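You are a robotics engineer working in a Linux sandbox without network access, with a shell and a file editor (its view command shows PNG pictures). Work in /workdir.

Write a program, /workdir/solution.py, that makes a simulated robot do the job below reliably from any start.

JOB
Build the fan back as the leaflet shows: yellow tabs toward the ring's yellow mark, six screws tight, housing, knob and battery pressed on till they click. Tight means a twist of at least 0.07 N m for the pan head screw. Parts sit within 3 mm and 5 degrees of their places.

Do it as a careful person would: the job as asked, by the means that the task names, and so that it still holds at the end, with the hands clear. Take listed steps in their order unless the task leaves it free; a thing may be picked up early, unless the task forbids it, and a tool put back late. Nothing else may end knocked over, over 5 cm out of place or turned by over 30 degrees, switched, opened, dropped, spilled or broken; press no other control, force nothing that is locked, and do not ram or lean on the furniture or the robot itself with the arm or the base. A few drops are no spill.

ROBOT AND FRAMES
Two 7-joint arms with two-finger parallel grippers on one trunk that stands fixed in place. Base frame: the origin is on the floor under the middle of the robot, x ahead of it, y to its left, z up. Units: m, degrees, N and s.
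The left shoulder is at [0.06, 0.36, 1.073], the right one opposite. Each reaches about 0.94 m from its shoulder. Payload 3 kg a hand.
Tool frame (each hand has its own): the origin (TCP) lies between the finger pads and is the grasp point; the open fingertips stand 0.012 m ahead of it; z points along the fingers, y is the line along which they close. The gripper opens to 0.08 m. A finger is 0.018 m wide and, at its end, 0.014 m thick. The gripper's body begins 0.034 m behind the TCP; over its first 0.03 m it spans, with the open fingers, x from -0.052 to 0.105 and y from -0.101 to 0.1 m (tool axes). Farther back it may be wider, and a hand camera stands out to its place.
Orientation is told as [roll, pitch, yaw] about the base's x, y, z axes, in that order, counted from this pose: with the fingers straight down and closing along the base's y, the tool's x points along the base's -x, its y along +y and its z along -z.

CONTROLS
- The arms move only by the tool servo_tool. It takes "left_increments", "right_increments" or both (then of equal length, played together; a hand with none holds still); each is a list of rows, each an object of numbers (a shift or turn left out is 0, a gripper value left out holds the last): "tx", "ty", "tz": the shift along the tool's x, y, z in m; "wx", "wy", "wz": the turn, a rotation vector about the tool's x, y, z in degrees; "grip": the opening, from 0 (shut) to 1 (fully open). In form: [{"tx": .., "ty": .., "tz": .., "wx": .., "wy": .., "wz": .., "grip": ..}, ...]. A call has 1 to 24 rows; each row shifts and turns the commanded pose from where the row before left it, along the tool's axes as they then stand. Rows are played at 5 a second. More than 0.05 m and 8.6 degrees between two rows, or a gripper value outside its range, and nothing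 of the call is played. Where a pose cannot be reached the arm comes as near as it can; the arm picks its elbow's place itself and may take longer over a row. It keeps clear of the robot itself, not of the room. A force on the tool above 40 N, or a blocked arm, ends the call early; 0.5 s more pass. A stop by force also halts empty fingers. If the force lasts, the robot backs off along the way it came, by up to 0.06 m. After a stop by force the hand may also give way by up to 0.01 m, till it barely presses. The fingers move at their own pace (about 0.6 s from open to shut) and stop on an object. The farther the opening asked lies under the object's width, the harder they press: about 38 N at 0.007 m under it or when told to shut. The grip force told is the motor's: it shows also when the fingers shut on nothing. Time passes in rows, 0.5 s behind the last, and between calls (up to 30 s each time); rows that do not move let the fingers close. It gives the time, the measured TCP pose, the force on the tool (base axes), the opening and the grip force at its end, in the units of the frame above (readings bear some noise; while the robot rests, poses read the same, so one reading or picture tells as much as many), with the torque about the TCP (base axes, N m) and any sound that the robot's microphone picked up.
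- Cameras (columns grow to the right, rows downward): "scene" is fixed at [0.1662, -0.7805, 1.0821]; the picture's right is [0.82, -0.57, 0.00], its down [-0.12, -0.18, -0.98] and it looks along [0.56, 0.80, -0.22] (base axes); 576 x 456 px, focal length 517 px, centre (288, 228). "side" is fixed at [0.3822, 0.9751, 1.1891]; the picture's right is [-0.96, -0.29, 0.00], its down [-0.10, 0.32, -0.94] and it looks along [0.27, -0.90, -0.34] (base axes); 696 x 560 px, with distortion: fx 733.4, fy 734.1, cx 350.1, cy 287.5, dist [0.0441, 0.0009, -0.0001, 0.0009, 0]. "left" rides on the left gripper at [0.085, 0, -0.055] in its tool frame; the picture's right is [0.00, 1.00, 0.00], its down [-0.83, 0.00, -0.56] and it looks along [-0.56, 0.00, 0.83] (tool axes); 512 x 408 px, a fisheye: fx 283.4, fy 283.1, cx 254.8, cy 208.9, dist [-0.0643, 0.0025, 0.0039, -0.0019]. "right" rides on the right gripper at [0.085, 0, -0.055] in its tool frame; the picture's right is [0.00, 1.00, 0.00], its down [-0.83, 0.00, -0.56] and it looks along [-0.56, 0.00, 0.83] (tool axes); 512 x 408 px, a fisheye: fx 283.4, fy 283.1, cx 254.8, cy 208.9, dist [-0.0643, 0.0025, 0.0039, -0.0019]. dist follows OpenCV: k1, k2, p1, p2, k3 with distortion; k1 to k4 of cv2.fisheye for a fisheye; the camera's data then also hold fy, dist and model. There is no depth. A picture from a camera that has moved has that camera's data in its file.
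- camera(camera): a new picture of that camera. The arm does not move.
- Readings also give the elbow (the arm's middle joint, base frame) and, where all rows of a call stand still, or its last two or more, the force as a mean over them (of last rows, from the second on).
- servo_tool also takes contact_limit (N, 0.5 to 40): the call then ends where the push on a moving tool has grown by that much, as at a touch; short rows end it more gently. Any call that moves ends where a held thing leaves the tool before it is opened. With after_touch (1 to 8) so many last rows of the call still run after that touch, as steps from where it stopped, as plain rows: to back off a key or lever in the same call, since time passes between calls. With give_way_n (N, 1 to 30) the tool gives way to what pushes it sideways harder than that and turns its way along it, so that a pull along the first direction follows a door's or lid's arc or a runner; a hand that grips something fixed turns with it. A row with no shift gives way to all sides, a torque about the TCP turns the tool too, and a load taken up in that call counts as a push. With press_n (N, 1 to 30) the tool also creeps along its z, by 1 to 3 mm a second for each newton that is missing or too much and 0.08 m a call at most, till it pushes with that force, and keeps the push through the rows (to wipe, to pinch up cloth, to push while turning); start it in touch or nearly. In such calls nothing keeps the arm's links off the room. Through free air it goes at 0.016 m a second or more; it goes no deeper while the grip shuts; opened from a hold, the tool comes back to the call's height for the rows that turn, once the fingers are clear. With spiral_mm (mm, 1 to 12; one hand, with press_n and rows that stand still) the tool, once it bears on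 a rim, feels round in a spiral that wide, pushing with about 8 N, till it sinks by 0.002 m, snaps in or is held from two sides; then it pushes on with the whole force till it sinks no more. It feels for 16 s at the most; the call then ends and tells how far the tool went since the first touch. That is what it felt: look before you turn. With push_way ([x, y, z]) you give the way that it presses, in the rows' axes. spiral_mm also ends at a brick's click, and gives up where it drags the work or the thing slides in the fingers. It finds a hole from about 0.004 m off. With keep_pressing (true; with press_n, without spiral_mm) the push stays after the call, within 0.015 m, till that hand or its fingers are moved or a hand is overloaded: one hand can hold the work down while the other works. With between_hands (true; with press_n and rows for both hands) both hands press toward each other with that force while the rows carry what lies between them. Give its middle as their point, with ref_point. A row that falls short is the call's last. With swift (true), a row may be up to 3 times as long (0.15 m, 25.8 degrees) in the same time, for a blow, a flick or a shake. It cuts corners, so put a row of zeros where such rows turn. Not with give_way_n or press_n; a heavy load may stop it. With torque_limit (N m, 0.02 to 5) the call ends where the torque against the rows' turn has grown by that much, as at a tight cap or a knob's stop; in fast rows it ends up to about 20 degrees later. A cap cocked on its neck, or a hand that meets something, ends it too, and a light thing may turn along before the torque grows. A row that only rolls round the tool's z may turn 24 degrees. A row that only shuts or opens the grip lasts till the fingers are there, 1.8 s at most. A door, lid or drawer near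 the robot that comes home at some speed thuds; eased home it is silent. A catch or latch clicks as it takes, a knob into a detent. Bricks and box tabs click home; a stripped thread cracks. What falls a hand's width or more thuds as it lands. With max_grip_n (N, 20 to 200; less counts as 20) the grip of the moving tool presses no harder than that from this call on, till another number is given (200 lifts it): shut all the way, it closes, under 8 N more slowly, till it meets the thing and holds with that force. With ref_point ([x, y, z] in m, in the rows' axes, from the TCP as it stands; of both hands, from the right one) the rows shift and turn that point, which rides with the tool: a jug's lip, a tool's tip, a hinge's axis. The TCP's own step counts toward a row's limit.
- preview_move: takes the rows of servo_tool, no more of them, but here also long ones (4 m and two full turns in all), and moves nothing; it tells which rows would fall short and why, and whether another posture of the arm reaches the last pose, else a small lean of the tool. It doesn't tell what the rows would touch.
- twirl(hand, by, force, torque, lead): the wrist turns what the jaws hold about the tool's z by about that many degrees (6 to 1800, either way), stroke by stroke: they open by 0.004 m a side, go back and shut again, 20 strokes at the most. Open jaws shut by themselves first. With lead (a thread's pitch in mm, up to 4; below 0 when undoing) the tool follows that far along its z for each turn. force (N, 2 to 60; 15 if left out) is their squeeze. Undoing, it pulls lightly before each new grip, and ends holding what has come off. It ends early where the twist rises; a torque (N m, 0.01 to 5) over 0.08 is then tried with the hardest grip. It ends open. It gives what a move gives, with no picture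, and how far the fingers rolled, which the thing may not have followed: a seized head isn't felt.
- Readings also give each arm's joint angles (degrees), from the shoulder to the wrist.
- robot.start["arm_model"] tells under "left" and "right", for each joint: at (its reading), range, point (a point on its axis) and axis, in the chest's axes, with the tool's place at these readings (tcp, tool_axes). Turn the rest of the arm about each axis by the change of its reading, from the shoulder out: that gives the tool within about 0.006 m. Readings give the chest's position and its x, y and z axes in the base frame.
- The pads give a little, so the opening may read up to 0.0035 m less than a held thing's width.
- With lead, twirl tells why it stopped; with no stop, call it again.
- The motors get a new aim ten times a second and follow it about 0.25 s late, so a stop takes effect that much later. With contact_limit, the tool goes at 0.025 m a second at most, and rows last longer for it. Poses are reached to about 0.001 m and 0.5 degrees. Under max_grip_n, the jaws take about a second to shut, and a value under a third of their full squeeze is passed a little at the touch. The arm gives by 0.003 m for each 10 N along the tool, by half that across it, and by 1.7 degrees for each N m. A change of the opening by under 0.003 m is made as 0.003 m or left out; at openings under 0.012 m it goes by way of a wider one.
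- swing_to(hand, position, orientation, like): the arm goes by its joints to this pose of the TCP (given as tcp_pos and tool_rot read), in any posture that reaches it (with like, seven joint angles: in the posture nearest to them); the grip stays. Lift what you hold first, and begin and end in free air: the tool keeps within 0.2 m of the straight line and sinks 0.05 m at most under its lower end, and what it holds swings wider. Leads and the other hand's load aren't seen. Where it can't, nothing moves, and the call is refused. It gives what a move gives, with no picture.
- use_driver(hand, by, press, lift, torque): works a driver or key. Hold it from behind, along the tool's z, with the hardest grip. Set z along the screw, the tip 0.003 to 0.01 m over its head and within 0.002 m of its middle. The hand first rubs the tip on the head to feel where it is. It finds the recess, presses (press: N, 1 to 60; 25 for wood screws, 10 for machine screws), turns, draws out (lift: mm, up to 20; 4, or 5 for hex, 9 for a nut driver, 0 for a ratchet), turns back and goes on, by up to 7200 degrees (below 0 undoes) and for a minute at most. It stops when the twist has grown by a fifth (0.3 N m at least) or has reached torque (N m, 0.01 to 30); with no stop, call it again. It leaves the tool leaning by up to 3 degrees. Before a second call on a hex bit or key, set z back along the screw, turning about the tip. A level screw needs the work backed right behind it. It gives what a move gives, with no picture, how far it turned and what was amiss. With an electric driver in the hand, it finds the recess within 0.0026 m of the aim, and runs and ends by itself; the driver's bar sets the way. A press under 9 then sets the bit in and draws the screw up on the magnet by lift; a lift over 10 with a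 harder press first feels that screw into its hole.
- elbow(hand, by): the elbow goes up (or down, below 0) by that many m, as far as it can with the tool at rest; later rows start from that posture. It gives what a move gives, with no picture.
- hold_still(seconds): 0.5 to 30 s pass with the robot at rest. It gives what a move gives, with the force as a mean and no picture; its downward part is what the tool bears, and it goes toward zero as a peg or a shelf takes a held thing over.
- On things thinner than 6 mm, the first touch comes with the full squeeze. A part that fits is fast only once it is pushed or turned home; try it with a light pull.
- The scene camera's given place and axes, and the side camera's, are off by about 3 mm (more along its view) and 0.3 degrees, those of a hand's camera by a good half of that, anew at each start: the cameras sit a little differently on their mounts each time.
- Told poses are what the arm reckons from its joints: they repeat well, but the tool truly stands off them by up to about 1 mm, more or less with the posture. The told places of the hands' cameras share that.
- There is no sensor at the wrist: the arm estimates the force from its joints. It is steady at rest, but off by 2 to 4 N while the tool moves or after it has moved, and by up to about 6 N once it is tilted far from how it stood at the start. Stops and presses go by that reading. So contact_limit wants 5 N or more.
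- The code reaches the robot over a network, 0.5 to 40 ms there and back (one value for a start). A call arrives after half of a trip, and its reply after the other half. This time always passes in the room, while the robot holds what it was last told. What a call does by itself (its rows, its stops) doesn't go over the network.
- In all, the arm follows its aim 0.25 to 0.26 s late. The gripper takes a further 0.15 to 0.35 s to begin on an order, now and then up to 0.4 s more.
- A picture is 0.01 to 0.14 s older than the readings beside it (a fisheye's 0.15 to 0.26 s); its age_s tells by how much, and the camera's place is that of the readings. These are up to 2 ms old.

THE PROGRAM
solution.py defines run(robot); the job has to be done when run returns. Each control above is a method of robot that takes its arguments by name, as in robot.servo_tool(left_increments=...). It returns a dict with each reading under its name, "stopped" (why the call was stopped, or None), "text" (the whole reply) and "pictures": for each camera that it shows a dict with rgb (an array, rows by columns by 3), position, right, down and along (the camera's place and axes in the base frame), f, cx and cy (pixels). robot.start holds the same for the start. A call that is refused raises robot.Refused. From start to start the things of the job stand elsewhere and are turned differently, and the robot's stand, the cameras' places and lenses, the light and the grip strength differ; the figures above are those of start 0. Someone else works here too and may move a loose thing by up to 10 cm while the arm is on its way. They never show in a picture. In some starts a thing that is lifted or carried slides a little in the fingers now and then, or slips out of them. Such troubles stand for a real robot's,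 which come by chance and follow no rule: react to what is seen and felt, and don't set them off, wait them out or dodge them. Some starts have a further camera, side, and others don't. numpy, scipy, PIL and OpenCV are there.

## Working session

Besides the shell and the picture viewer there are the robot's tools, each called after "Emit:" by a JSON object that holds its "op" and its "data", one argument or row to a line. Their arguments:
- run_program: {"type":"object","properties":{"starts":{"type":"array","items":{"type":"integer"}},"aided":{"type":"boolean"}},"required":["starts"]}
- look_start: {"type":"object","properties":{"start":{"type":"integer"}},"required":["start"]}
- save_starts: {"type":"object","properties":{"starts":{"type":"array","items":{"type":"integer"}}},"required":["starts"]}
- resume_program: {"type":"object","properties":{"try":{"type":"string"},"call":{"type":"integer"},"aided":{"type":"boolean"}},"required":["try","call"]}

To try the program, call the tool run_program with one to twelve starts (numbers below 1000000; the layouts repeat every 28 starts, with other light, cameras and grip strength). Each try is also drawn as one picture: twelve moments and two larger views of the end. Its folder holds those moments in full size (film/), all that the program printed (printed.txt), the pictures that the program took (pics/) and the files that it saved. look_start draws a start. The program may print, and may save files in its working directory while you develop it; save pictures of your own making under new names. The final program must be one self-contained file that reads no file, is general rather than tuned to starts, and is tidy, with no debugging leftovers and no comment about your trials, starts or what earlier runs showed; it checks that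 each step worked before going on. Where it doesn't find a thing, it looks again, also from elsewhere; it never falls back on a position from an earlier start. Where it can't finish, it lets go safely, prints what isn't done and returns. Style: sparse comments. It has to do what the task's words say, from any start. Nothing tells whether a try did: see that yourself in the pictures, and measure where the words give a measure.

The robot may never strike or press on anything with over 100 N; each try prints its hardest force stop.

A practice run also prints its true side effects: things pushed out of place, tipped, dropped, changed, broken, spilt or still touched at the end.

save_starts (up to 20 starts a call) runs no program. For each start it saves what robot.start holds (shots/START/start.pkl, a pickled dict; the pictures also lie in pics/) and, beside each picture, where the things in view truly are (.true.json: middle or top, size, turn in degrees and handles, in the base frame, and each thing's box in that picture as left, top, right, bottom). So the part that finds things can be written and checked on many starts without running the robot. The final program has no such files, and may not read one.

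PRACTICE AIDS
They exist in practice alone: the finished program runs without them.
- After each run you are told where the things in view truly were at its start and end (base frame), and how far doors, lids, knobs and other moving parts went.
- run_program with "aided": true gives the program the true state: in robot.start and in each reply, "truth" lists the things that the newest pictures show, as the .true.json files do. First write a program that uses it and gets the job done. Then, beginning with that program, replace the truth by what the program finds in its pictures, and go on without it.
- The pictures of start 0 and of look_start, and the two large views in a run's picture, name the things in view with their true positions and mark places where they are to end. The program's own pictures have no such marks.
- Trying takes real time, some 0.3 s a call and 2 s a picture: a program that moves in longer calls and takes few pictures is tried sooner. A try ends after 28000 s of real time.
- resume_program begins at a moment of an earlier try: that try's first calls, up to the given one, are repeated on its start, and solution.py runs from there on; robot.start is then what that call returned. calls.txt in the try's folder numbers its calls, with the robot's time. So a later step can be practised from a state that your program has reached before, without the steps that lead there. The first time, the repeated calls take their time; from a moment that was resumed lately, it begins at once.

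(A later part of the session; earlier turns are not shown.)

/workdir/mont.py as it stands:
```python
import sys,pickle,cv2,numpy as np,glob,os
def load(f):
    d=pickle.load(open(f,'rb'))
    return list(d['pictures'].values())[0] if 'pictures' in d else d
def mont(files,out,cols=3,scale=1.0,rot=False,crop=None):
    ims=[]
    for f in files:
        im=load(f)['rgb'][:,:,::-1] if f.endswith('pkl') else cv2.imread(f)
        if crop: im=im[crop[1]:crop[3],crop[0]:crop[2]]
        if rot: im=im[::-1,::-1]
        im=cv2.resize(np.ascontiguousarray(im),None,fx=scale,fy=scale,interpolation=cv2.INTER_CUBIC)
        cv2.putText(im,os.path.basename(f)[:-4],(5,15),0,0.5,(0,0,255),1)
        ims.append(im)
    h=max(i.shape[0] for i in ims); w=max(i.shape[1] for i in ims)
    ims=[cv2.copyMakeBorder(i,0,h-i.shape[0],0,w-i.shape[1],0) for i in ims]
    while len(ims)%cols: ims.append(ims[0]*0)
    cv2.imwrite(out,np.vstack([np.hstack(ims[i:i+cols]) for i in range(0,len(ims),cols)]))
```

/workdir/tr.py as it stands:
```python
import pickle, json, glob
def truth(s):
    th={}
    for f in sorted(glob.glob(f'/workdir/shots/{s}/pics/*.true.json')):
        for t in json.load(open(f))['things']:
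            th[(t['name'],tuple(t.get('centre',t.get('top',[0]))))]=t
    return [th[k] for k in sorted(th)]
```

View /workdir/v/a.png

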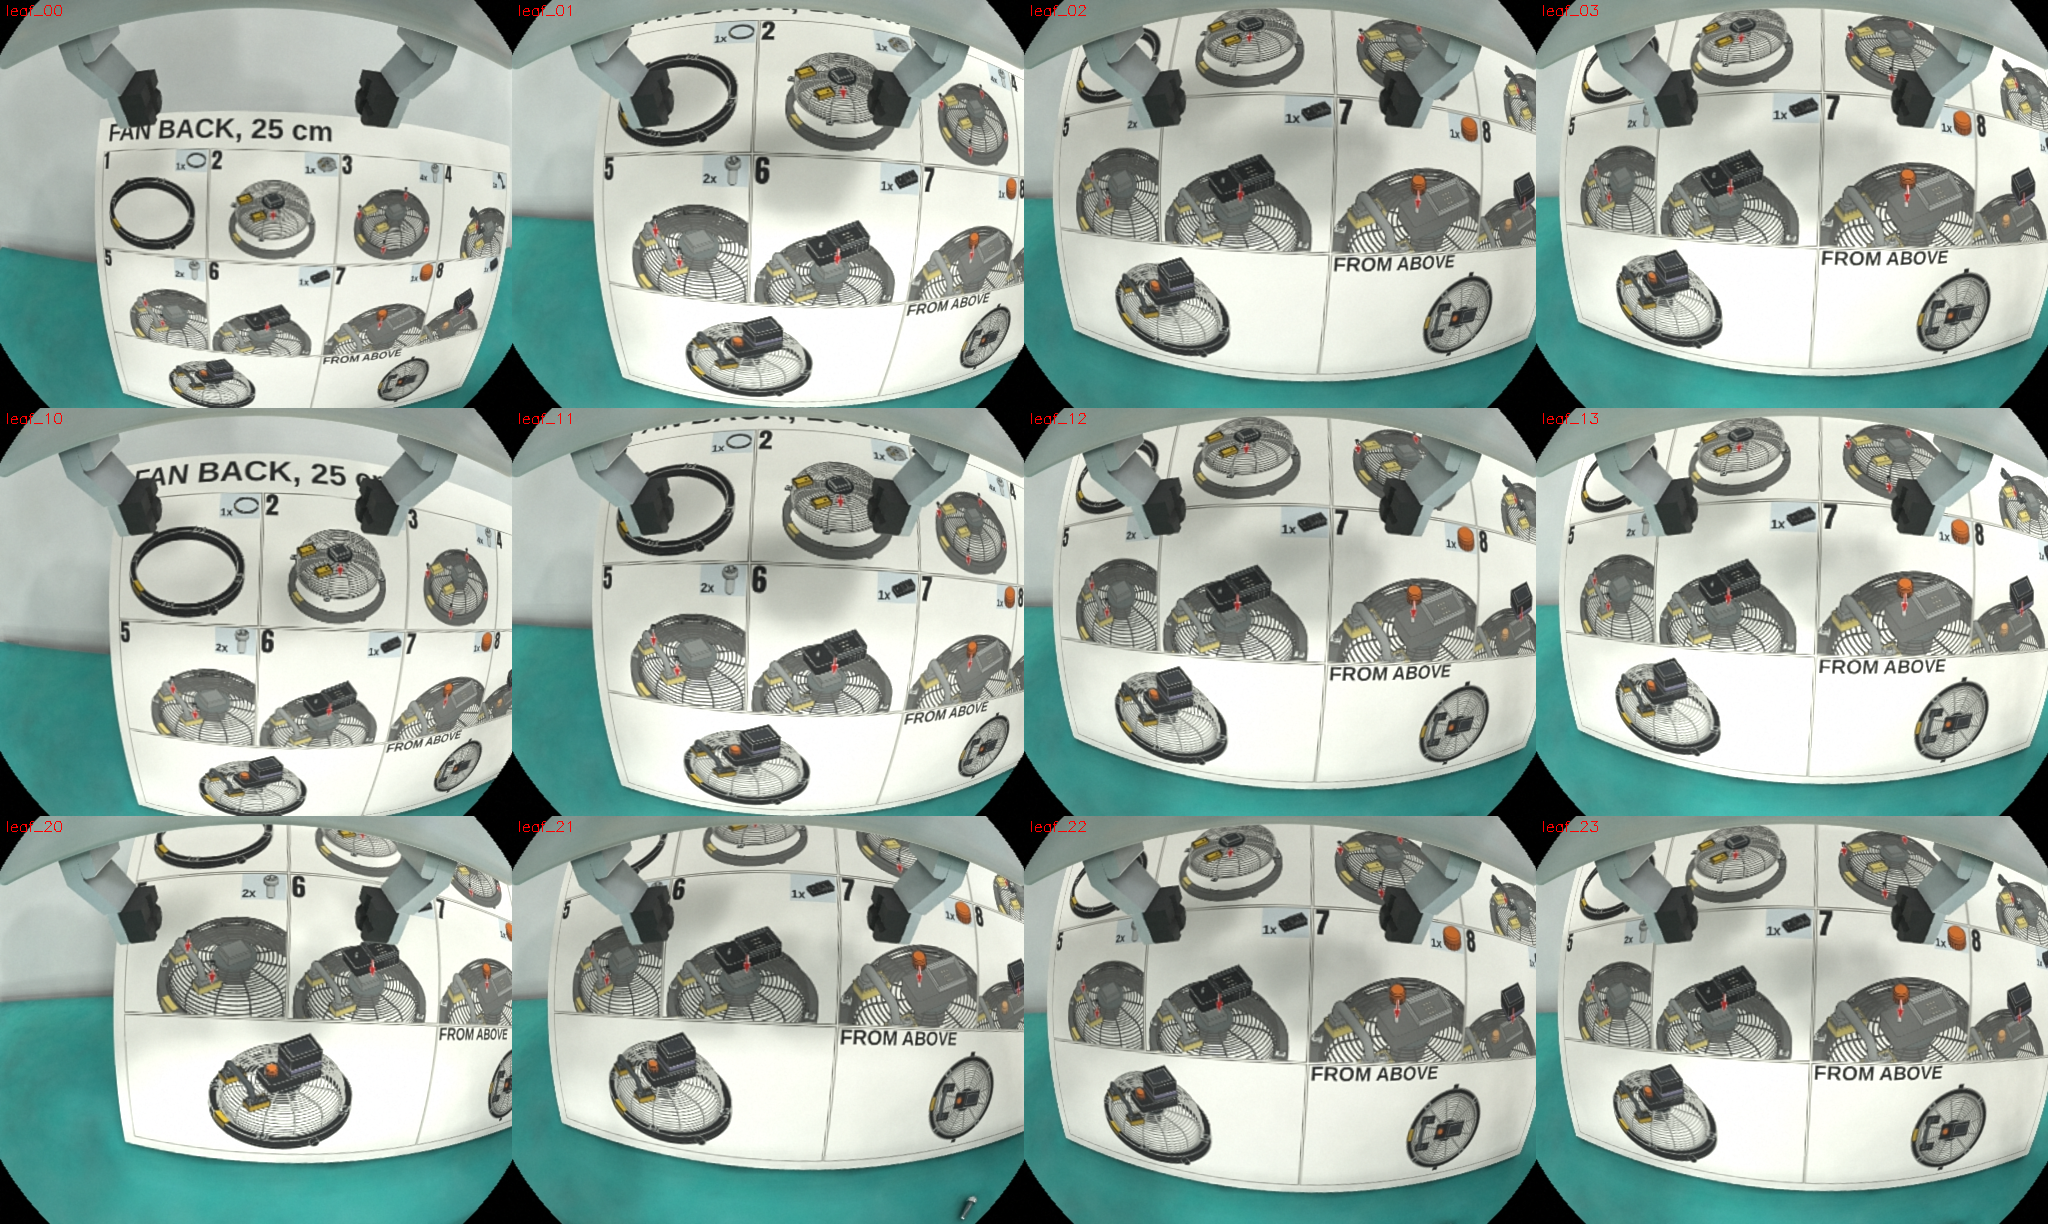

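```bash
cd /workdir && python3 -c "
from mont import *
r='runs/003_start2/'
mont([r+x+'.pkl' for x in 'ring0 ring_0 ring_1 ring_4 guard0 guard1 guard2 guard3 parts0'.split()],'v/a.png',3,1.3,True)
mont([r+x+'.pkl' for x in 'hous0 bat0 knob0 screw0 block0 drv0 handle0 drv1'.split()],'v/b.png',3,1.3,True)
"
```

```text
(no output)
```

View /workdir/v/a.png

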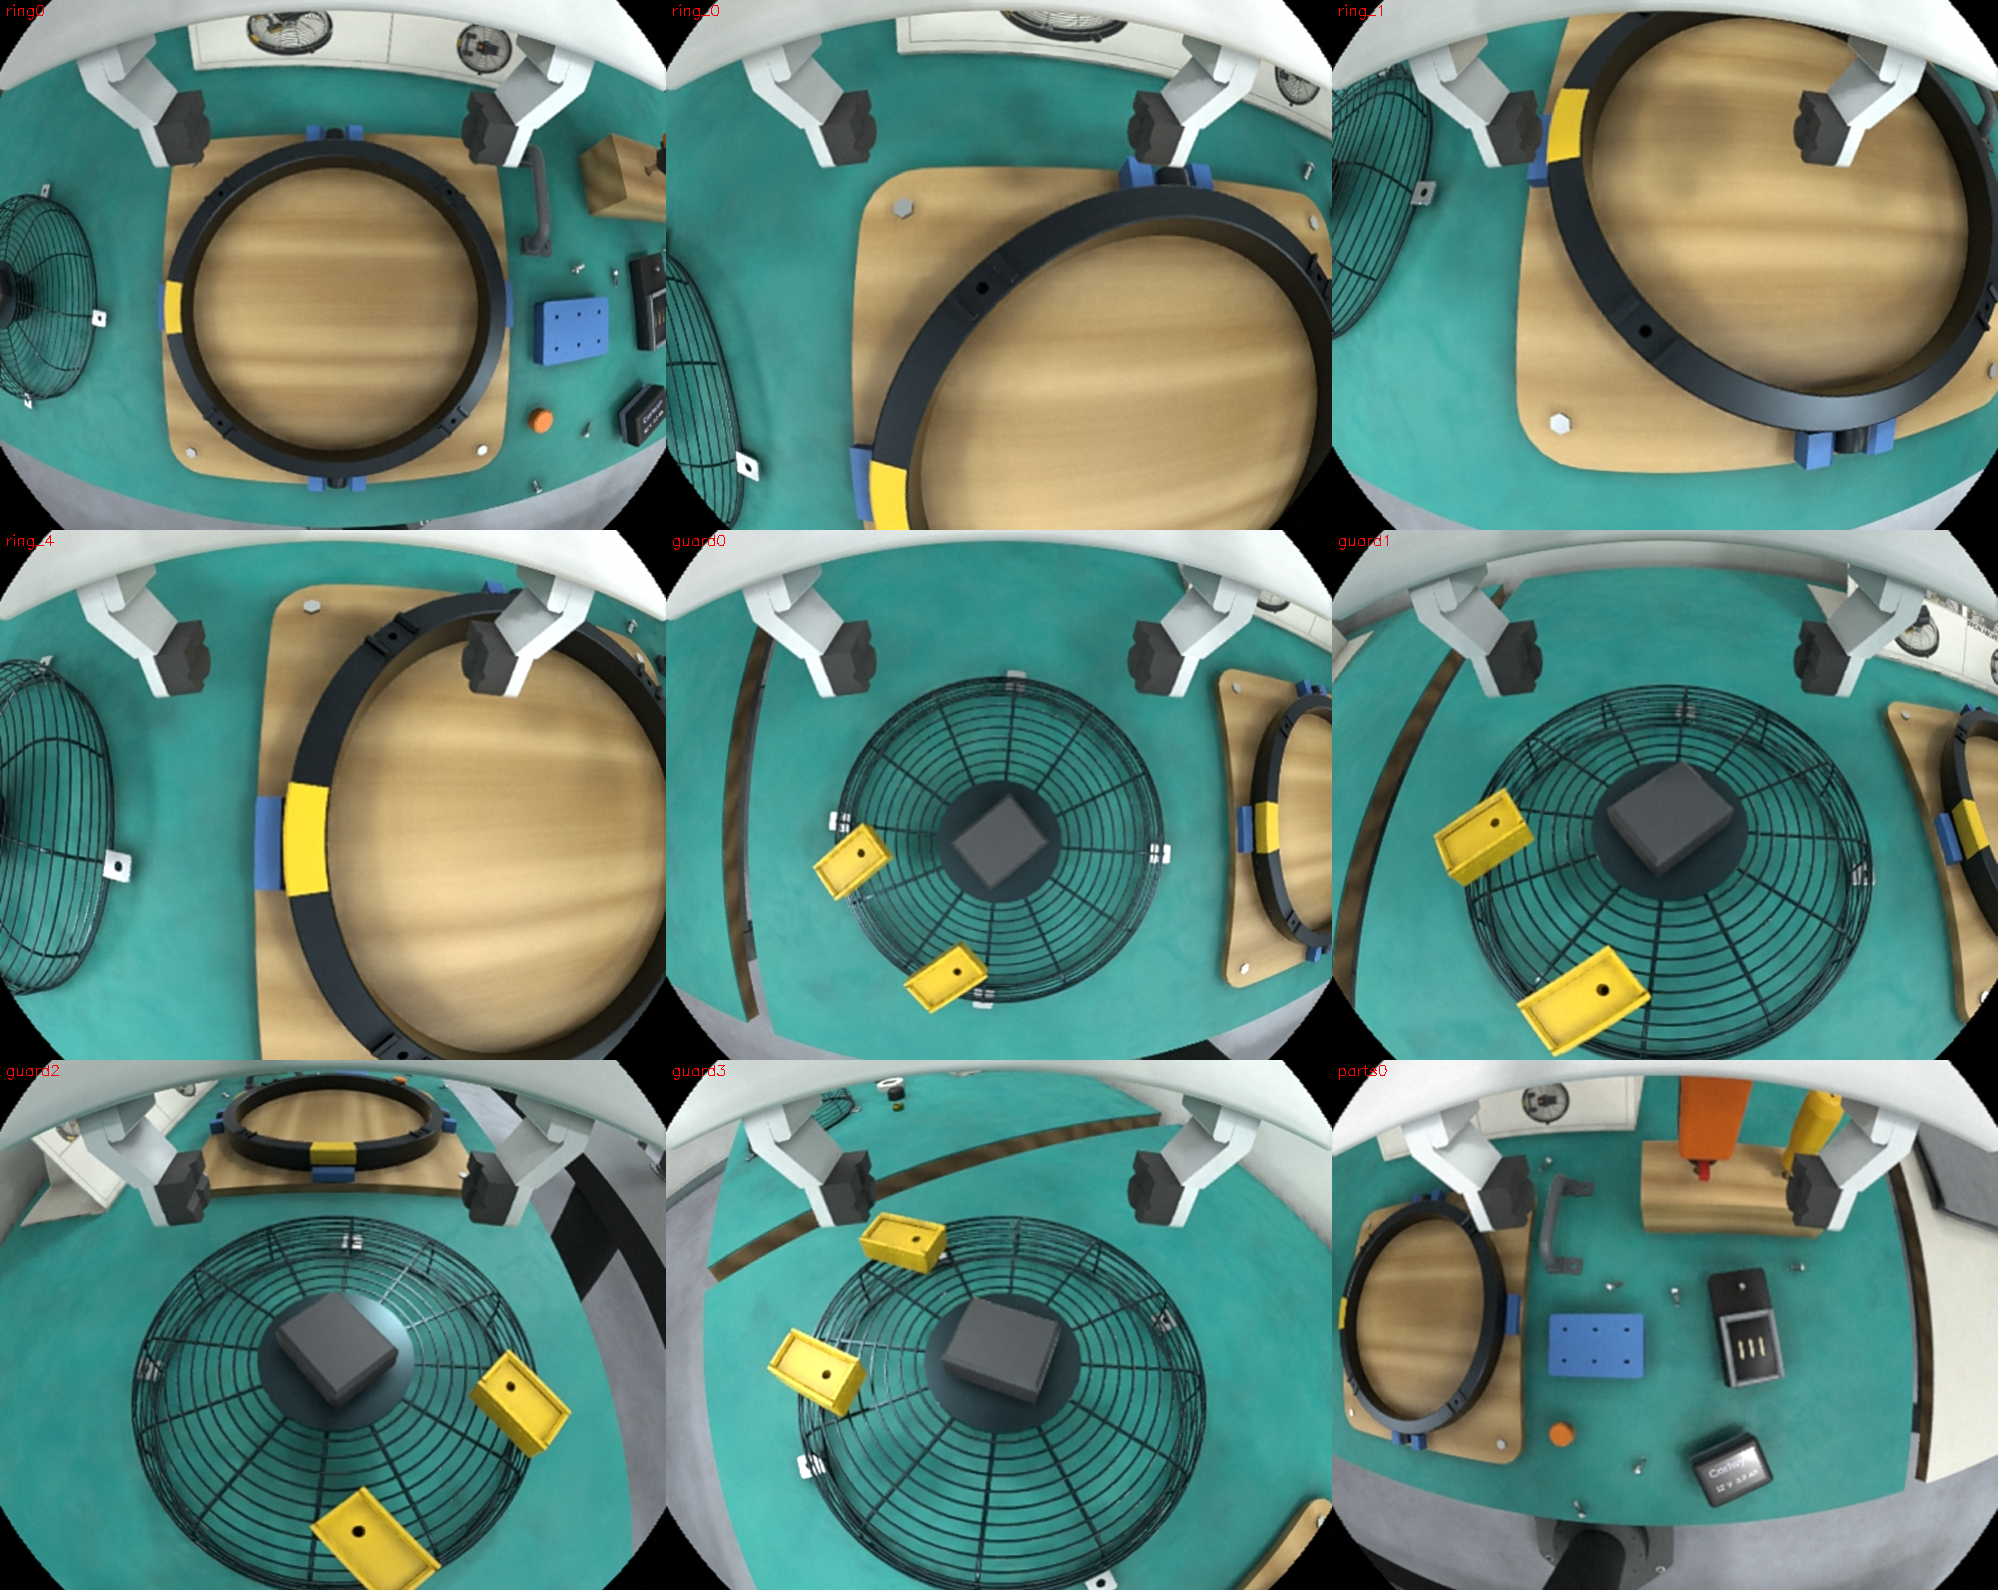

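View /workdir/v/b.png

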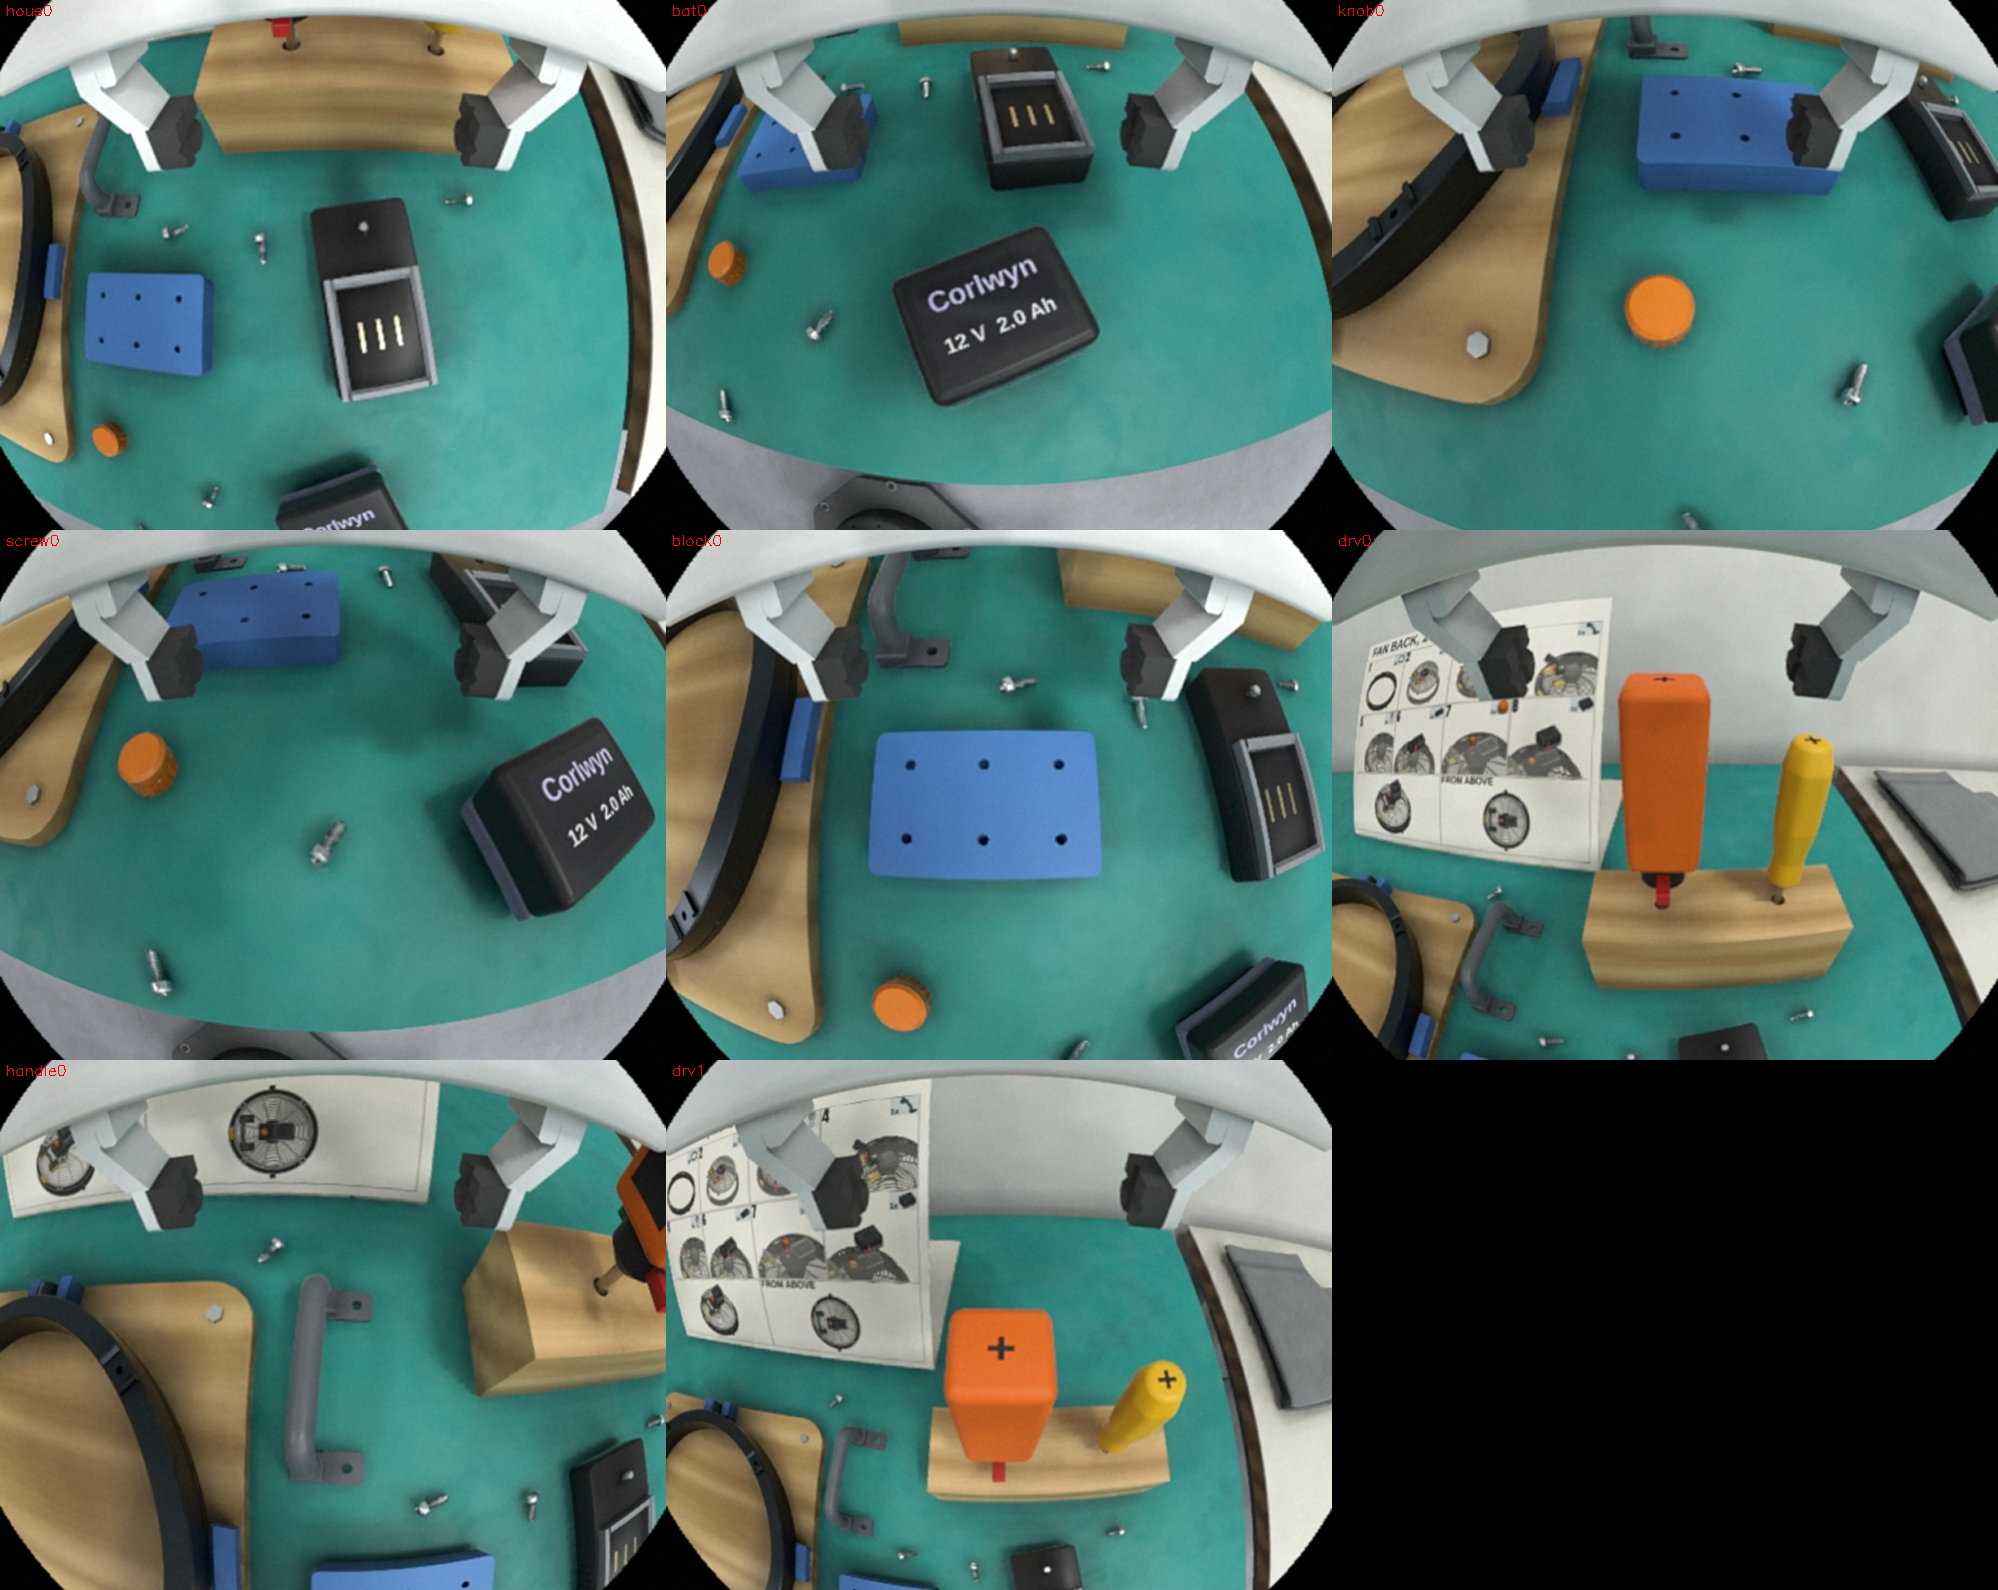

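```bash
cd /workdir && python3 -c "
import pickle, json, glob
import numpy as np
from tr import *
for s in range(28):
    d=pickle.load(open(f'shots/{s}/start.pkl','rb'))
    th=truth(s)
    ring=[t for t in th if t['name']=='rim ring'][0]['centre']
    m=d['arm_model']
    P=np.array(m['right']['point'])
    l=d['pictures']['right']
    print(s,ring,d['chest position'],d['chest axes'][0],m['left']['point'][0],m['right']['point'][0],m['right']['axis'][0],np.round(np.linalg.norm(np.diff(P,axis=0),axis=1),3)[[1,2,3,5]], l['f'],l.get('model'),l['rgb'].shape[:2],np.round(l['position']-d['right_tcp_pos'],3),np.round(l['along'],2))
"
```

```text
0 [0.755, 0.1, 0.778] [-0.0001, 0.0001, 1.0731] [1.0, 0.0, 0.0] [0.06, 0.36, 0.0] [0.06, -0.36, 0.0] [0.0, 0.0, 1.0] [0.316 0.083 0.393 0.139] 283.4 fisheye (408, 512) [-0.084 -0.001  0.055] [ 0.56  0.   -0.83]
1 [0.755, 0.05, 0.778] [-0.0001, -0.0001, 1.073] [1.0, 0.0, 0.0] [0.06, 0.36, 0.0] [0.06, -0.36, 0.0] [0.0, 0.0, 1.0] [0.316 0.082 0.393 0.138] 283.4 fisheye (408, 512) [-0.084 -0.     0.055] [ 0.56 -0.   -0.83]
2 [0.605, 0.1, 0.778] [0.0, -0.0, 1.0729] [1.0, 0.0, 0.0] [0.06, 0.36, 0.0] [0.06, -0.36, 0.0] [0.0, 0.0, 1.0] [0.316 0.082 0.393 0.139] 283.4 fisheye (408, 512) [-0.084 -0.     0.055] [ 0.56 -0.   -0.83]
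3 [0.755, 0.0, 0.778] [-0.0001, -0.0002, 1.073] [1.0, -0.0002, 0.0] [0.06, 0.36, 0.0] [0.06, -0.36, 0.0] [0.0, 0.0, 1.0] [0.316 0.082 0.393 0.139] 283.4 fisheye (408, 512) [-0.085 -0.     0.054] [ 0.57 -0.   -0.82]
4 [0.805, 0.1, 0.778] [0.0001, 0.0001, 1.073] [1.0, -0.0002, 0.0] [0.06, 0.36, 0.0] [0.06, -0.36, 0.0] [0.0, 0.0, 1.0] [0.316 0.082 0.393 0.139] 283.4 fisheye (408, 512) [-0.084 -0.     0.055] [ 0.56 -0.   -0.83]
5 [0.605, 0.1, 0.778] [-0.0, 0.0001, 1.0731] [1.0, -0.0002, 0.0] [0.06, 0.36, 0.0] [0.06, -0.36, 0.0] [0.0, 0.0, 1.0] [0.316 0.082 0.393 0.138] 283.4 fisheye (408, 512) [-0.084 -0.     0.055] [ 0.56  0.   -0.83]
6 [0.705, 0.1, 0.778] [0.0002, -0.0001, 1.0729] [1.0, -0.0002, 0.0] [0.06, 0.36, 0.0] [0.06, -0.36, 0.0] [0.0, 0.0, 1.0] [0.316 0.083 0.393 0.139] 283.4 fisheye (408, 512) [-0.085 -0.     0.055] [ 0.56  0.   -0.83]
7 [0.805, 0.1, 0.778] [0.0, 0.0, 1.073] [1.0, -0.0002, 0.0] [0.06, 0.36, 0.0] [0.06, -0.36, 0.0] [0.0, 0.0, 1.0] [0.316 0.083 0.393 0.139] 283.4 fisheye (408, 512) [-0.084 -0.     0.055] [ 0.56 -0.   -0.83]
8 [0.455, 0.05, 0.778] [0.0002, -0.0, 1.073] [1.0, 0.0, 0.0] [0.06, 0.36, 0.0] [0.06, -0.36, 0.0] [0.0, 0.0, 1.0] [0.316 0.083 0.393 0.139] 283.4 fisheye (408, 512) [-0.084 -0.001  0.055] [ 0.56 -0.   -0.83]
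9 [0.705, 0.0, 0.778] [0.0, 0.0001, 1.0728] [1.0, -0.0002, 0.0] [0.06, 0.36, 0.0] [0.06, -0.36, 0.0] [0.0, 0.0, 1.0] [0.316 0.083 0.393 0.139] 283.4 fisheye (408, 512) [-0.084 -0.     0.055] [ 0.56 -0.   -0.83]
10 [0.805, 0.1, 0.778] [0.0, -0.0, 1.0731] [1.0, -0.0002, 0.0] [0.06, 0.36, 0.0] [0.06, -0.36, 0.0] [0.0, 0.0, 1.0] [0.316 0.083 0.393 0.139] 283.4 fisheye (408, 512) [-0.084 -0.     0.054] [ 0.56 -0.   -0.83]
11 [0.655, 0.15, 0.778] [-0.0001, 0.0, 1.073] [1.0, -0.0002, 0.0] [0.06, 0.36, 0.0] [0.06, -0.36, 0.0] [0.0, 0.0, 1.0] [0.316 0.082 0.393 0.139] 283.4 fisheye (408, 512) [-0.084 -0.     0.055] [ 0.56  0.   -0.83]
12 [0.755, 0.05, 0.778] [0.0, 0.0001, 1.073] [1.0, 0.0, 0.0] [0.06, 0.36, 0.0] [0.06, -0.36, 0.0] [0.0, 0.0, 1.0] [0.316 0.082 0.393 0.138] 283.4 fisheye (408, 512) [-0.084  0.     0.055] [ 0.56 -0.   -0.83]
13 [0.755, 0.1, 0.778] [0.0003, -0.0, 1.0732] [1.0, -0.0002, 0.0] [0.06, 0.36, 0.0] [0.06, -0.36, 0.0] [0.0, 0.0, 1.0] [0.316 0.083 0.393 0.139] 283.4 fisheye (408, 512) [-0.084 -0.     0.055] [ 0.56  0.   -0.83]
14 [0.555, 0.05, 0.778] [-0.0001, -0.0001, 1.0731] [1.0, -0.0002, 0.0] [0.06, 0.36, 0.0] [0.06, -0.36, 0.0] [0.0, 0.0, 1.0] [0.316 0.082 0.393 0.139] 283.4 fisheye (408, 512) [-0.084 -0.     0.054] [ 0.56 -0.   -0.83]
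15 [0.605, 0.2, 0.778] [-0.0, -0.0, 1.0731] [1.0, -0.0002, 0.0] [0.06, 0.36, 0.0] [0.06, -0.36, 0.0] [0.0, 0.0, 1.0] [0.316 0.082 0.393 0.139] 283.4 fisheye (408, 512) [-0.084 -0.001  0.054] [ 0.56 -0.   -0.83]
16 [0.705, 0.1, 0.778] [-0.0002, -0.0001, 1.0732] [1.0, 0.0, 0.0] [0.06, 0.36, 0.0] [0.06, -0.36, 0.0] [0.0, 0.0, 1.0] [0.316 0.082 0.393 0.139] 283.4 fisheye (408, 512) [-0.085 -0.001  0.054] [ 0.56  0.   -0.83]
17 [0.555, 0.05, 0.778] [-0.0, 0.0001, 1.0729] [1.0, 0.0, 0.0] [0.06, 0.36, 0.0] [0.06, -0.36, 0.0] [0.0, 0.0, 1.0] [0.316 0.082 0.393 0.139] 283.4 fisheye (408, 512) [-0.084 -0.     0.055] [ 0.56  0.   -0.83]
18 [0.655, 0.0, 0.778] [-0.0001, 0.0001, 1.0729] [1.0, -0.0002, 0.0] [0.06, 0.36, 0.0] [0.06, -0.36, 0.0] [0.0, 0.0, 1.0] [0.316 0.083 0.393 0.139] 283.4 fisheye (408, 512) [-0.084 -0.001  0.055] [ 0.56 -0.   -0.83]
19 [0.705, 0.1, 0.778] [0.0, 0.0002, 1.0729] [1.0, -0.0002, 0.0] [0.06, 0.36, 0.0] [0.06, -0.36, 0.0] [0.0, 0.0, 1.0] [0.316 0.082 0.393 0.139] 283.4 fisheye (408, 512) [-0.084 -0.     0.055] [ 0.56  0.   -0.83]
20 [0.655, -0.05, 0.778] [-0.0, 0.0001, 1.0731] [1.0, 0.0, 0.0] [0.06, 0.36, 0.0] [0.06, -0.36, 0.0] [0.0, 0.0, 1.0] [0.316 0.082 0.393 0.139] 283.4 fisheye (408, 512) [-0.085 -0.     0.055] [ 0.56  0.   -0.83]
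21 [0.605, 0.1, 0.778] [0.0, 0.0002, 1.073] [1.0, 0.0, 0.0] [0.06, 0.36, 0.0] [0.06, -0.36, 0.0] [0.0, 0.0, 1.0] [0.316 0.082 0.393 0.139] 283.4 fisheye (408, 512) [-0.084 -0.     0.054] [ 0.56  0.   -0.83]
22 [0.705, 0.0, 0.778] [-0.0, 0.0001, 1.0729] [1.0, 0.0, 0.0] [0.06, 0.36, 0.0] [0.06, -0.36, 0.0] [0.0, 0.0, 1.0] [0.316 0.082 0.393 0.139] 283.4 fisheye (408, 512) [-0.084 -0.     0.054] [ 0.56 -0.   -0.83]
23 [0.605, 0.1, 0.778] [0.0003, 0.0, 1.0731] [1.0, 0.0, 0.0] [0.06, 0.36, 0.0] [0.06, -0.36, 0.0] [0.0, 0.0, 1.0] [0.316 0.082 0.393 0.139] 283.4 fisheye (408, 512) [-0.084  0.     0.055] [ 0.56 -0.   -0.83]
24 [0.655, -0.05, 0.778] [0.0, -0.0001, 1.0732] [1.0, 0.0, 0.0] [0.06, 0.36, 0.0] [0.06, -0.36, 0.0] [0.0, 0.0, 1.0] [0.316 0.082 0.393 0.139] 283.4 fisheye (408, 512) [-0.084 -0.     0.055] [ 0.56 -0.   -0.83]
25 [0.755, 0.0, 0.778] [-0.0001, 0.0, 1.0728] [1.0, 0.0, 0.0] [0.06, 0.36, 0.0] [0.06, -0.36, 0.0] [0.0, 0.0, 1.0] [0.316 0.083 0.393 0.139] 283.4 fisheye (408, 512) [-0.084 -0.     0.055] [ 0.56 -0.   -0.83]
26 [0.655, 0.1, 0.778] [-0.0, 0.0001, 1.0732] [1.0, -0.0002, 0.0] [0.06, 0.36, 0.0] [0.06, -0.36, 0.0] [0.0, 0.0, 1.0] [0.316 0.083 0.393 0.139] 283.4 fisheye (408, 512) [-0.084 -0.     0.055] [ 0.56 -0.   -0.83]
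27 [0.755, 0.05, 0.778] [-0.0, 0.0001, 1.0732] [1.0, -0.0002, 0.0] [0.06, 0.36, 0.0] [0.06, -0.36, 0.0] [0.0, 0.0, 1.0] [0.316 0.083 0.393 0.139] 283.4 fisheye (408, 512) [-0.084  0.     0.055] [ 0.56 -0.   -0.83]
```

View /workdir/runs/003_start2/film.png

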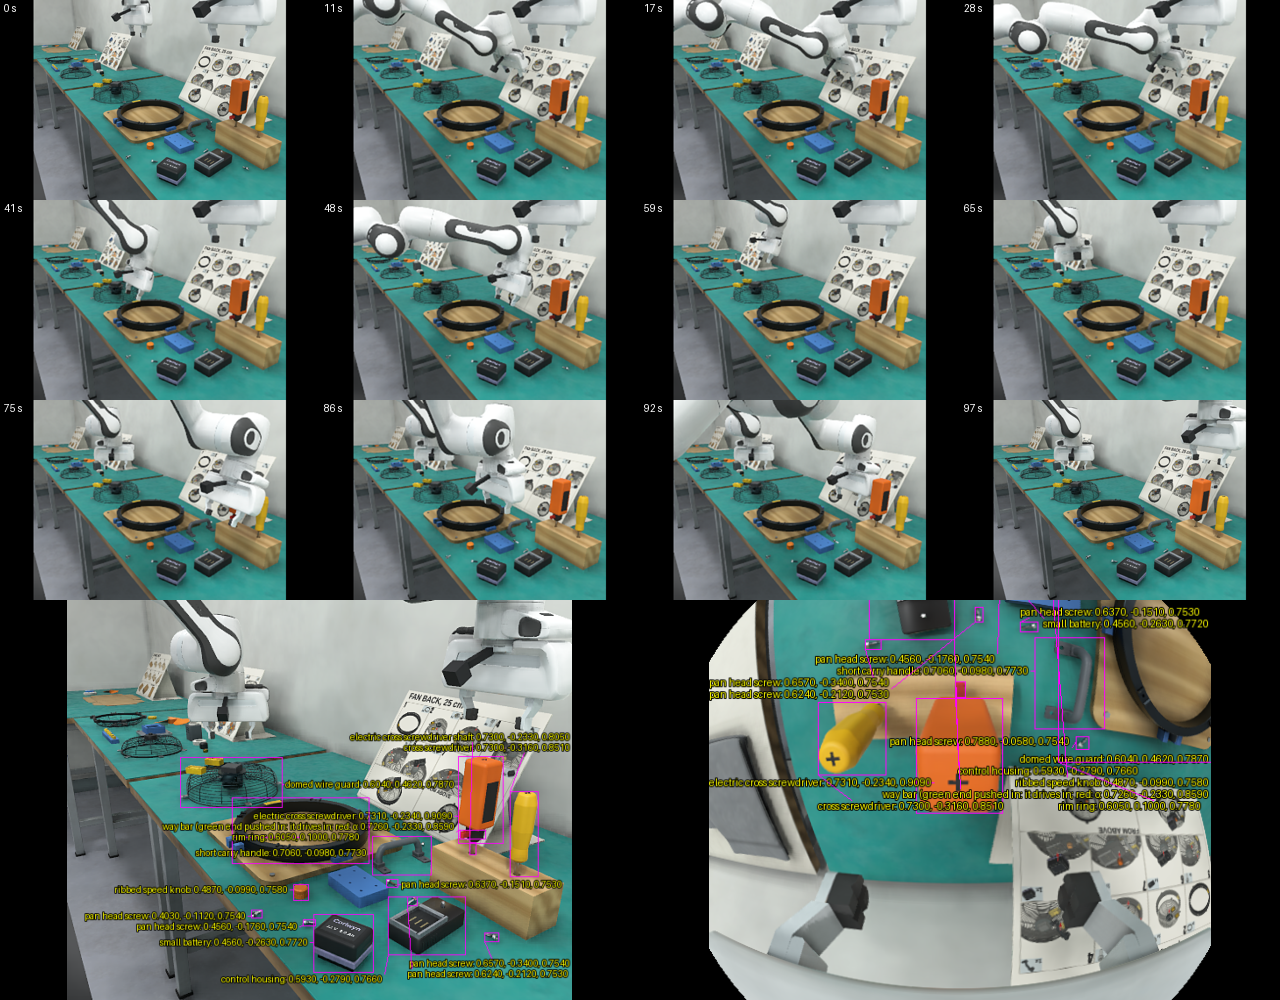

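```bash
cd /workdir
cat > src/cam.py <<'E'
import numpy as np, cv2
from scipy.spatial.transform import Rotation as Rot
class View:
    def __init__(s, pic):
        s.rgb = np.ascontiguousarray(pic['rgb'])
        s.p = np.array(pic['position'], float)
        u, _, vt = np.linalg.svd(np.array([pic['right'], pic['down'], pic['along']], float).T)
        s.R = u @ vt
        s.f = np.array([pic['f'], pic.get('fy', pic['f'])]); s.c = np.array([pic['cx'], pic['cy']])
        s.k = np.array(pic.get('dist', np.zeros(5)), float); s.fish = pic.get('model') == 'fisheye'
    def px(s, P):
        q = (np.asarray(P, float) - s.p) @ s.R
        k = s.k
        if s.fish:
            r = np.hypot(q[..., 0], q[..., 1]) + 1e-12
            t = np.minimum(np.arctan2(r, q[..., 2]), 1.5); t2 = t * t
            xy = q[..., :2] * (t * (1 + t2 * (k[0] + t2 * (k[1] + t2 * (k[2] + t2 * k[3])))) / r)[..., None]
        else:
            x, y = q[..., 0] / q[..., 2], q[..., 1] / q[..., 2]; r2 = x * x + y * y
            g = 1 + r2 * (k[0] + r2 * (k[1] + r2 * k[4]))
            xy = np.stack([x * g + 2 * k[2] * x * y + k[3] * (r2 + 2 * x * x), y * g + k[2] * (r2 + 2 * y * y) + 2 * k[3] * x * y], -1)
        return xy * s.f + s.c
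    def ray(s, uv):
        xy = (np.asarray(uv, float) - s.c) / s.f
        r = np.hypot(xy[..., 0], xy[..., 1]) + 1e-12; t = r.copy(); k = s.k
        for _ in range(12):
            t2 = t * t
            t = r / (1 + t2 * (k[0] + t2 * (k[1] + (t2 * (k[2] + t2 * k[3]) if s.fish else 0))))
        if not s.fish: t = np.arctan(t)
        return np.concatenate([xy * (np.sin(t) / r)[..., None], np.cos(t)[..., None]], -1) @ s.R.T
    def at(s, uv, z):
        d = s.ray(uv)
        return s.p + d * ((z - s.p[2]) / d[..., 2])[..., None]
    def plane(s, o, a, b, na, nb, res):
        A, Bq = np.meshgrid((np.arange(na) - (na - 1) / 2) * res, (np.arange(nb) - (nb - 1) / 2) * res)
        P = np.asarray(o) + A[..., None] * np.asarray(a) + Bq[..., None] * np.asarray(b)
        uv = s.px(P).astype(np.float32)
        return cv2.remap(s.rgb, uv[..., 0], uv[..., 1], cv2.INTER_CUBIC)
E
cat > meas.py <<'E'
import sys; sys.path.insert(0,'/workdir/src')
from cam import *
from mont import *
def V(f): return View(load(f))
def grid(v,o,a,b,w,h,res,step=0.01,label=''):
    """picture of plane through o; a to the right, b up"""
    na,nb=int(w/res),int(h/res)
    im=np.ascontiguousarray(v.plane(o,a,-np.asarray(b,float),na,nb,res)[:,:,::-1])
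    im=(255*(im/255.)**0.7).astype(np.uint8)
    ov=im.copy()
    for k in range(-40,41):
        x=int(round((na-1)/2+k*step/res)); y=int(round((nb-1)/2-k*step/res))
        cv2.line(ov,(x,0),(x,nb),(0,0,255),1); cv2.line(ov,(0,y),(na,y),(0,0,255),1)
    im=cv2.addWeighted(im,.75,ov,.25,0)
    for k in range(-40,41):
        x=int(round((na-1)/2+k*step/res)); y=int(round((nb-1)/2-k*step/res))
        cv2.putText(im,'%g'%round(k*step*1000,1),(x-8,nb-4),0,.35,(255,0,255),1); cv2.putText(im,'%g'%round(k*step*1000,1),(0,y+3),0,.35,(255,0,255),1)
    cv2.putText(im,label,(25,12),0,.45,(0,0,255),1)
    return im
def top(v,o,yaw,w,h,res,step=0.01,label=''):
    c,s=np.cos(np.radians(yaw)),np.sin(np.radians(yaw))
    return grid(v,o,[c,s,0],[-s,c,0],w,h,res,step,label)
def tile(ims,cols,out='/workdir/v/a.png'):
    h=max(i.shape[0] for i in ims); w=max(i.shape[1] for i in ims)
    ims=[cv2.copyMakeBorder(i,0,h-i.shape[0],0,w-i.shape[1],0) for i in ims]
    while len(ims)%cols: ims.append(ims[0]*0)
    cv2.imwrite(out,np.vstack([np.hstack(ims[i:i+cols]) for i in range(0,len(ims),cols)]))
def tri(obs):
    A=np.zeros((3,3));b=np.zeros(3)
    for v,uv in obs:
        d=v.ray(np.array(uv,float)); M=np.eye(3)-np.outer(d,d); A+=M; b+=M@v.p
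    P=np.linalg.solve(A,b)
    return P,[np.round(v.px(P)-uv,1) for v,uv in obs]
E
python3 -c "
from meas import *
from tr import *
ims=[]
for s in range(28):
    d=pickle.load(open(f'shots/{s}/start.pkl','rb'))
    ring=np.array([t for t in truth(s) if t['name']=='rim ring'][0]['centre'])
    v=View(d['pictures']['right'])
    im=np.ascontiguousarray(v.plane(ring+[0.03,-0.25,-0.008],[0,-1,0],[-1,0,0],280,260,0.0024)[:,:,::-1])
    cv2.putText(im,str(s),(5,15),0,.5,(0,0,255),1)
    ims.append(im)
tile(ims,7)
"
```

```text
(no output)
```

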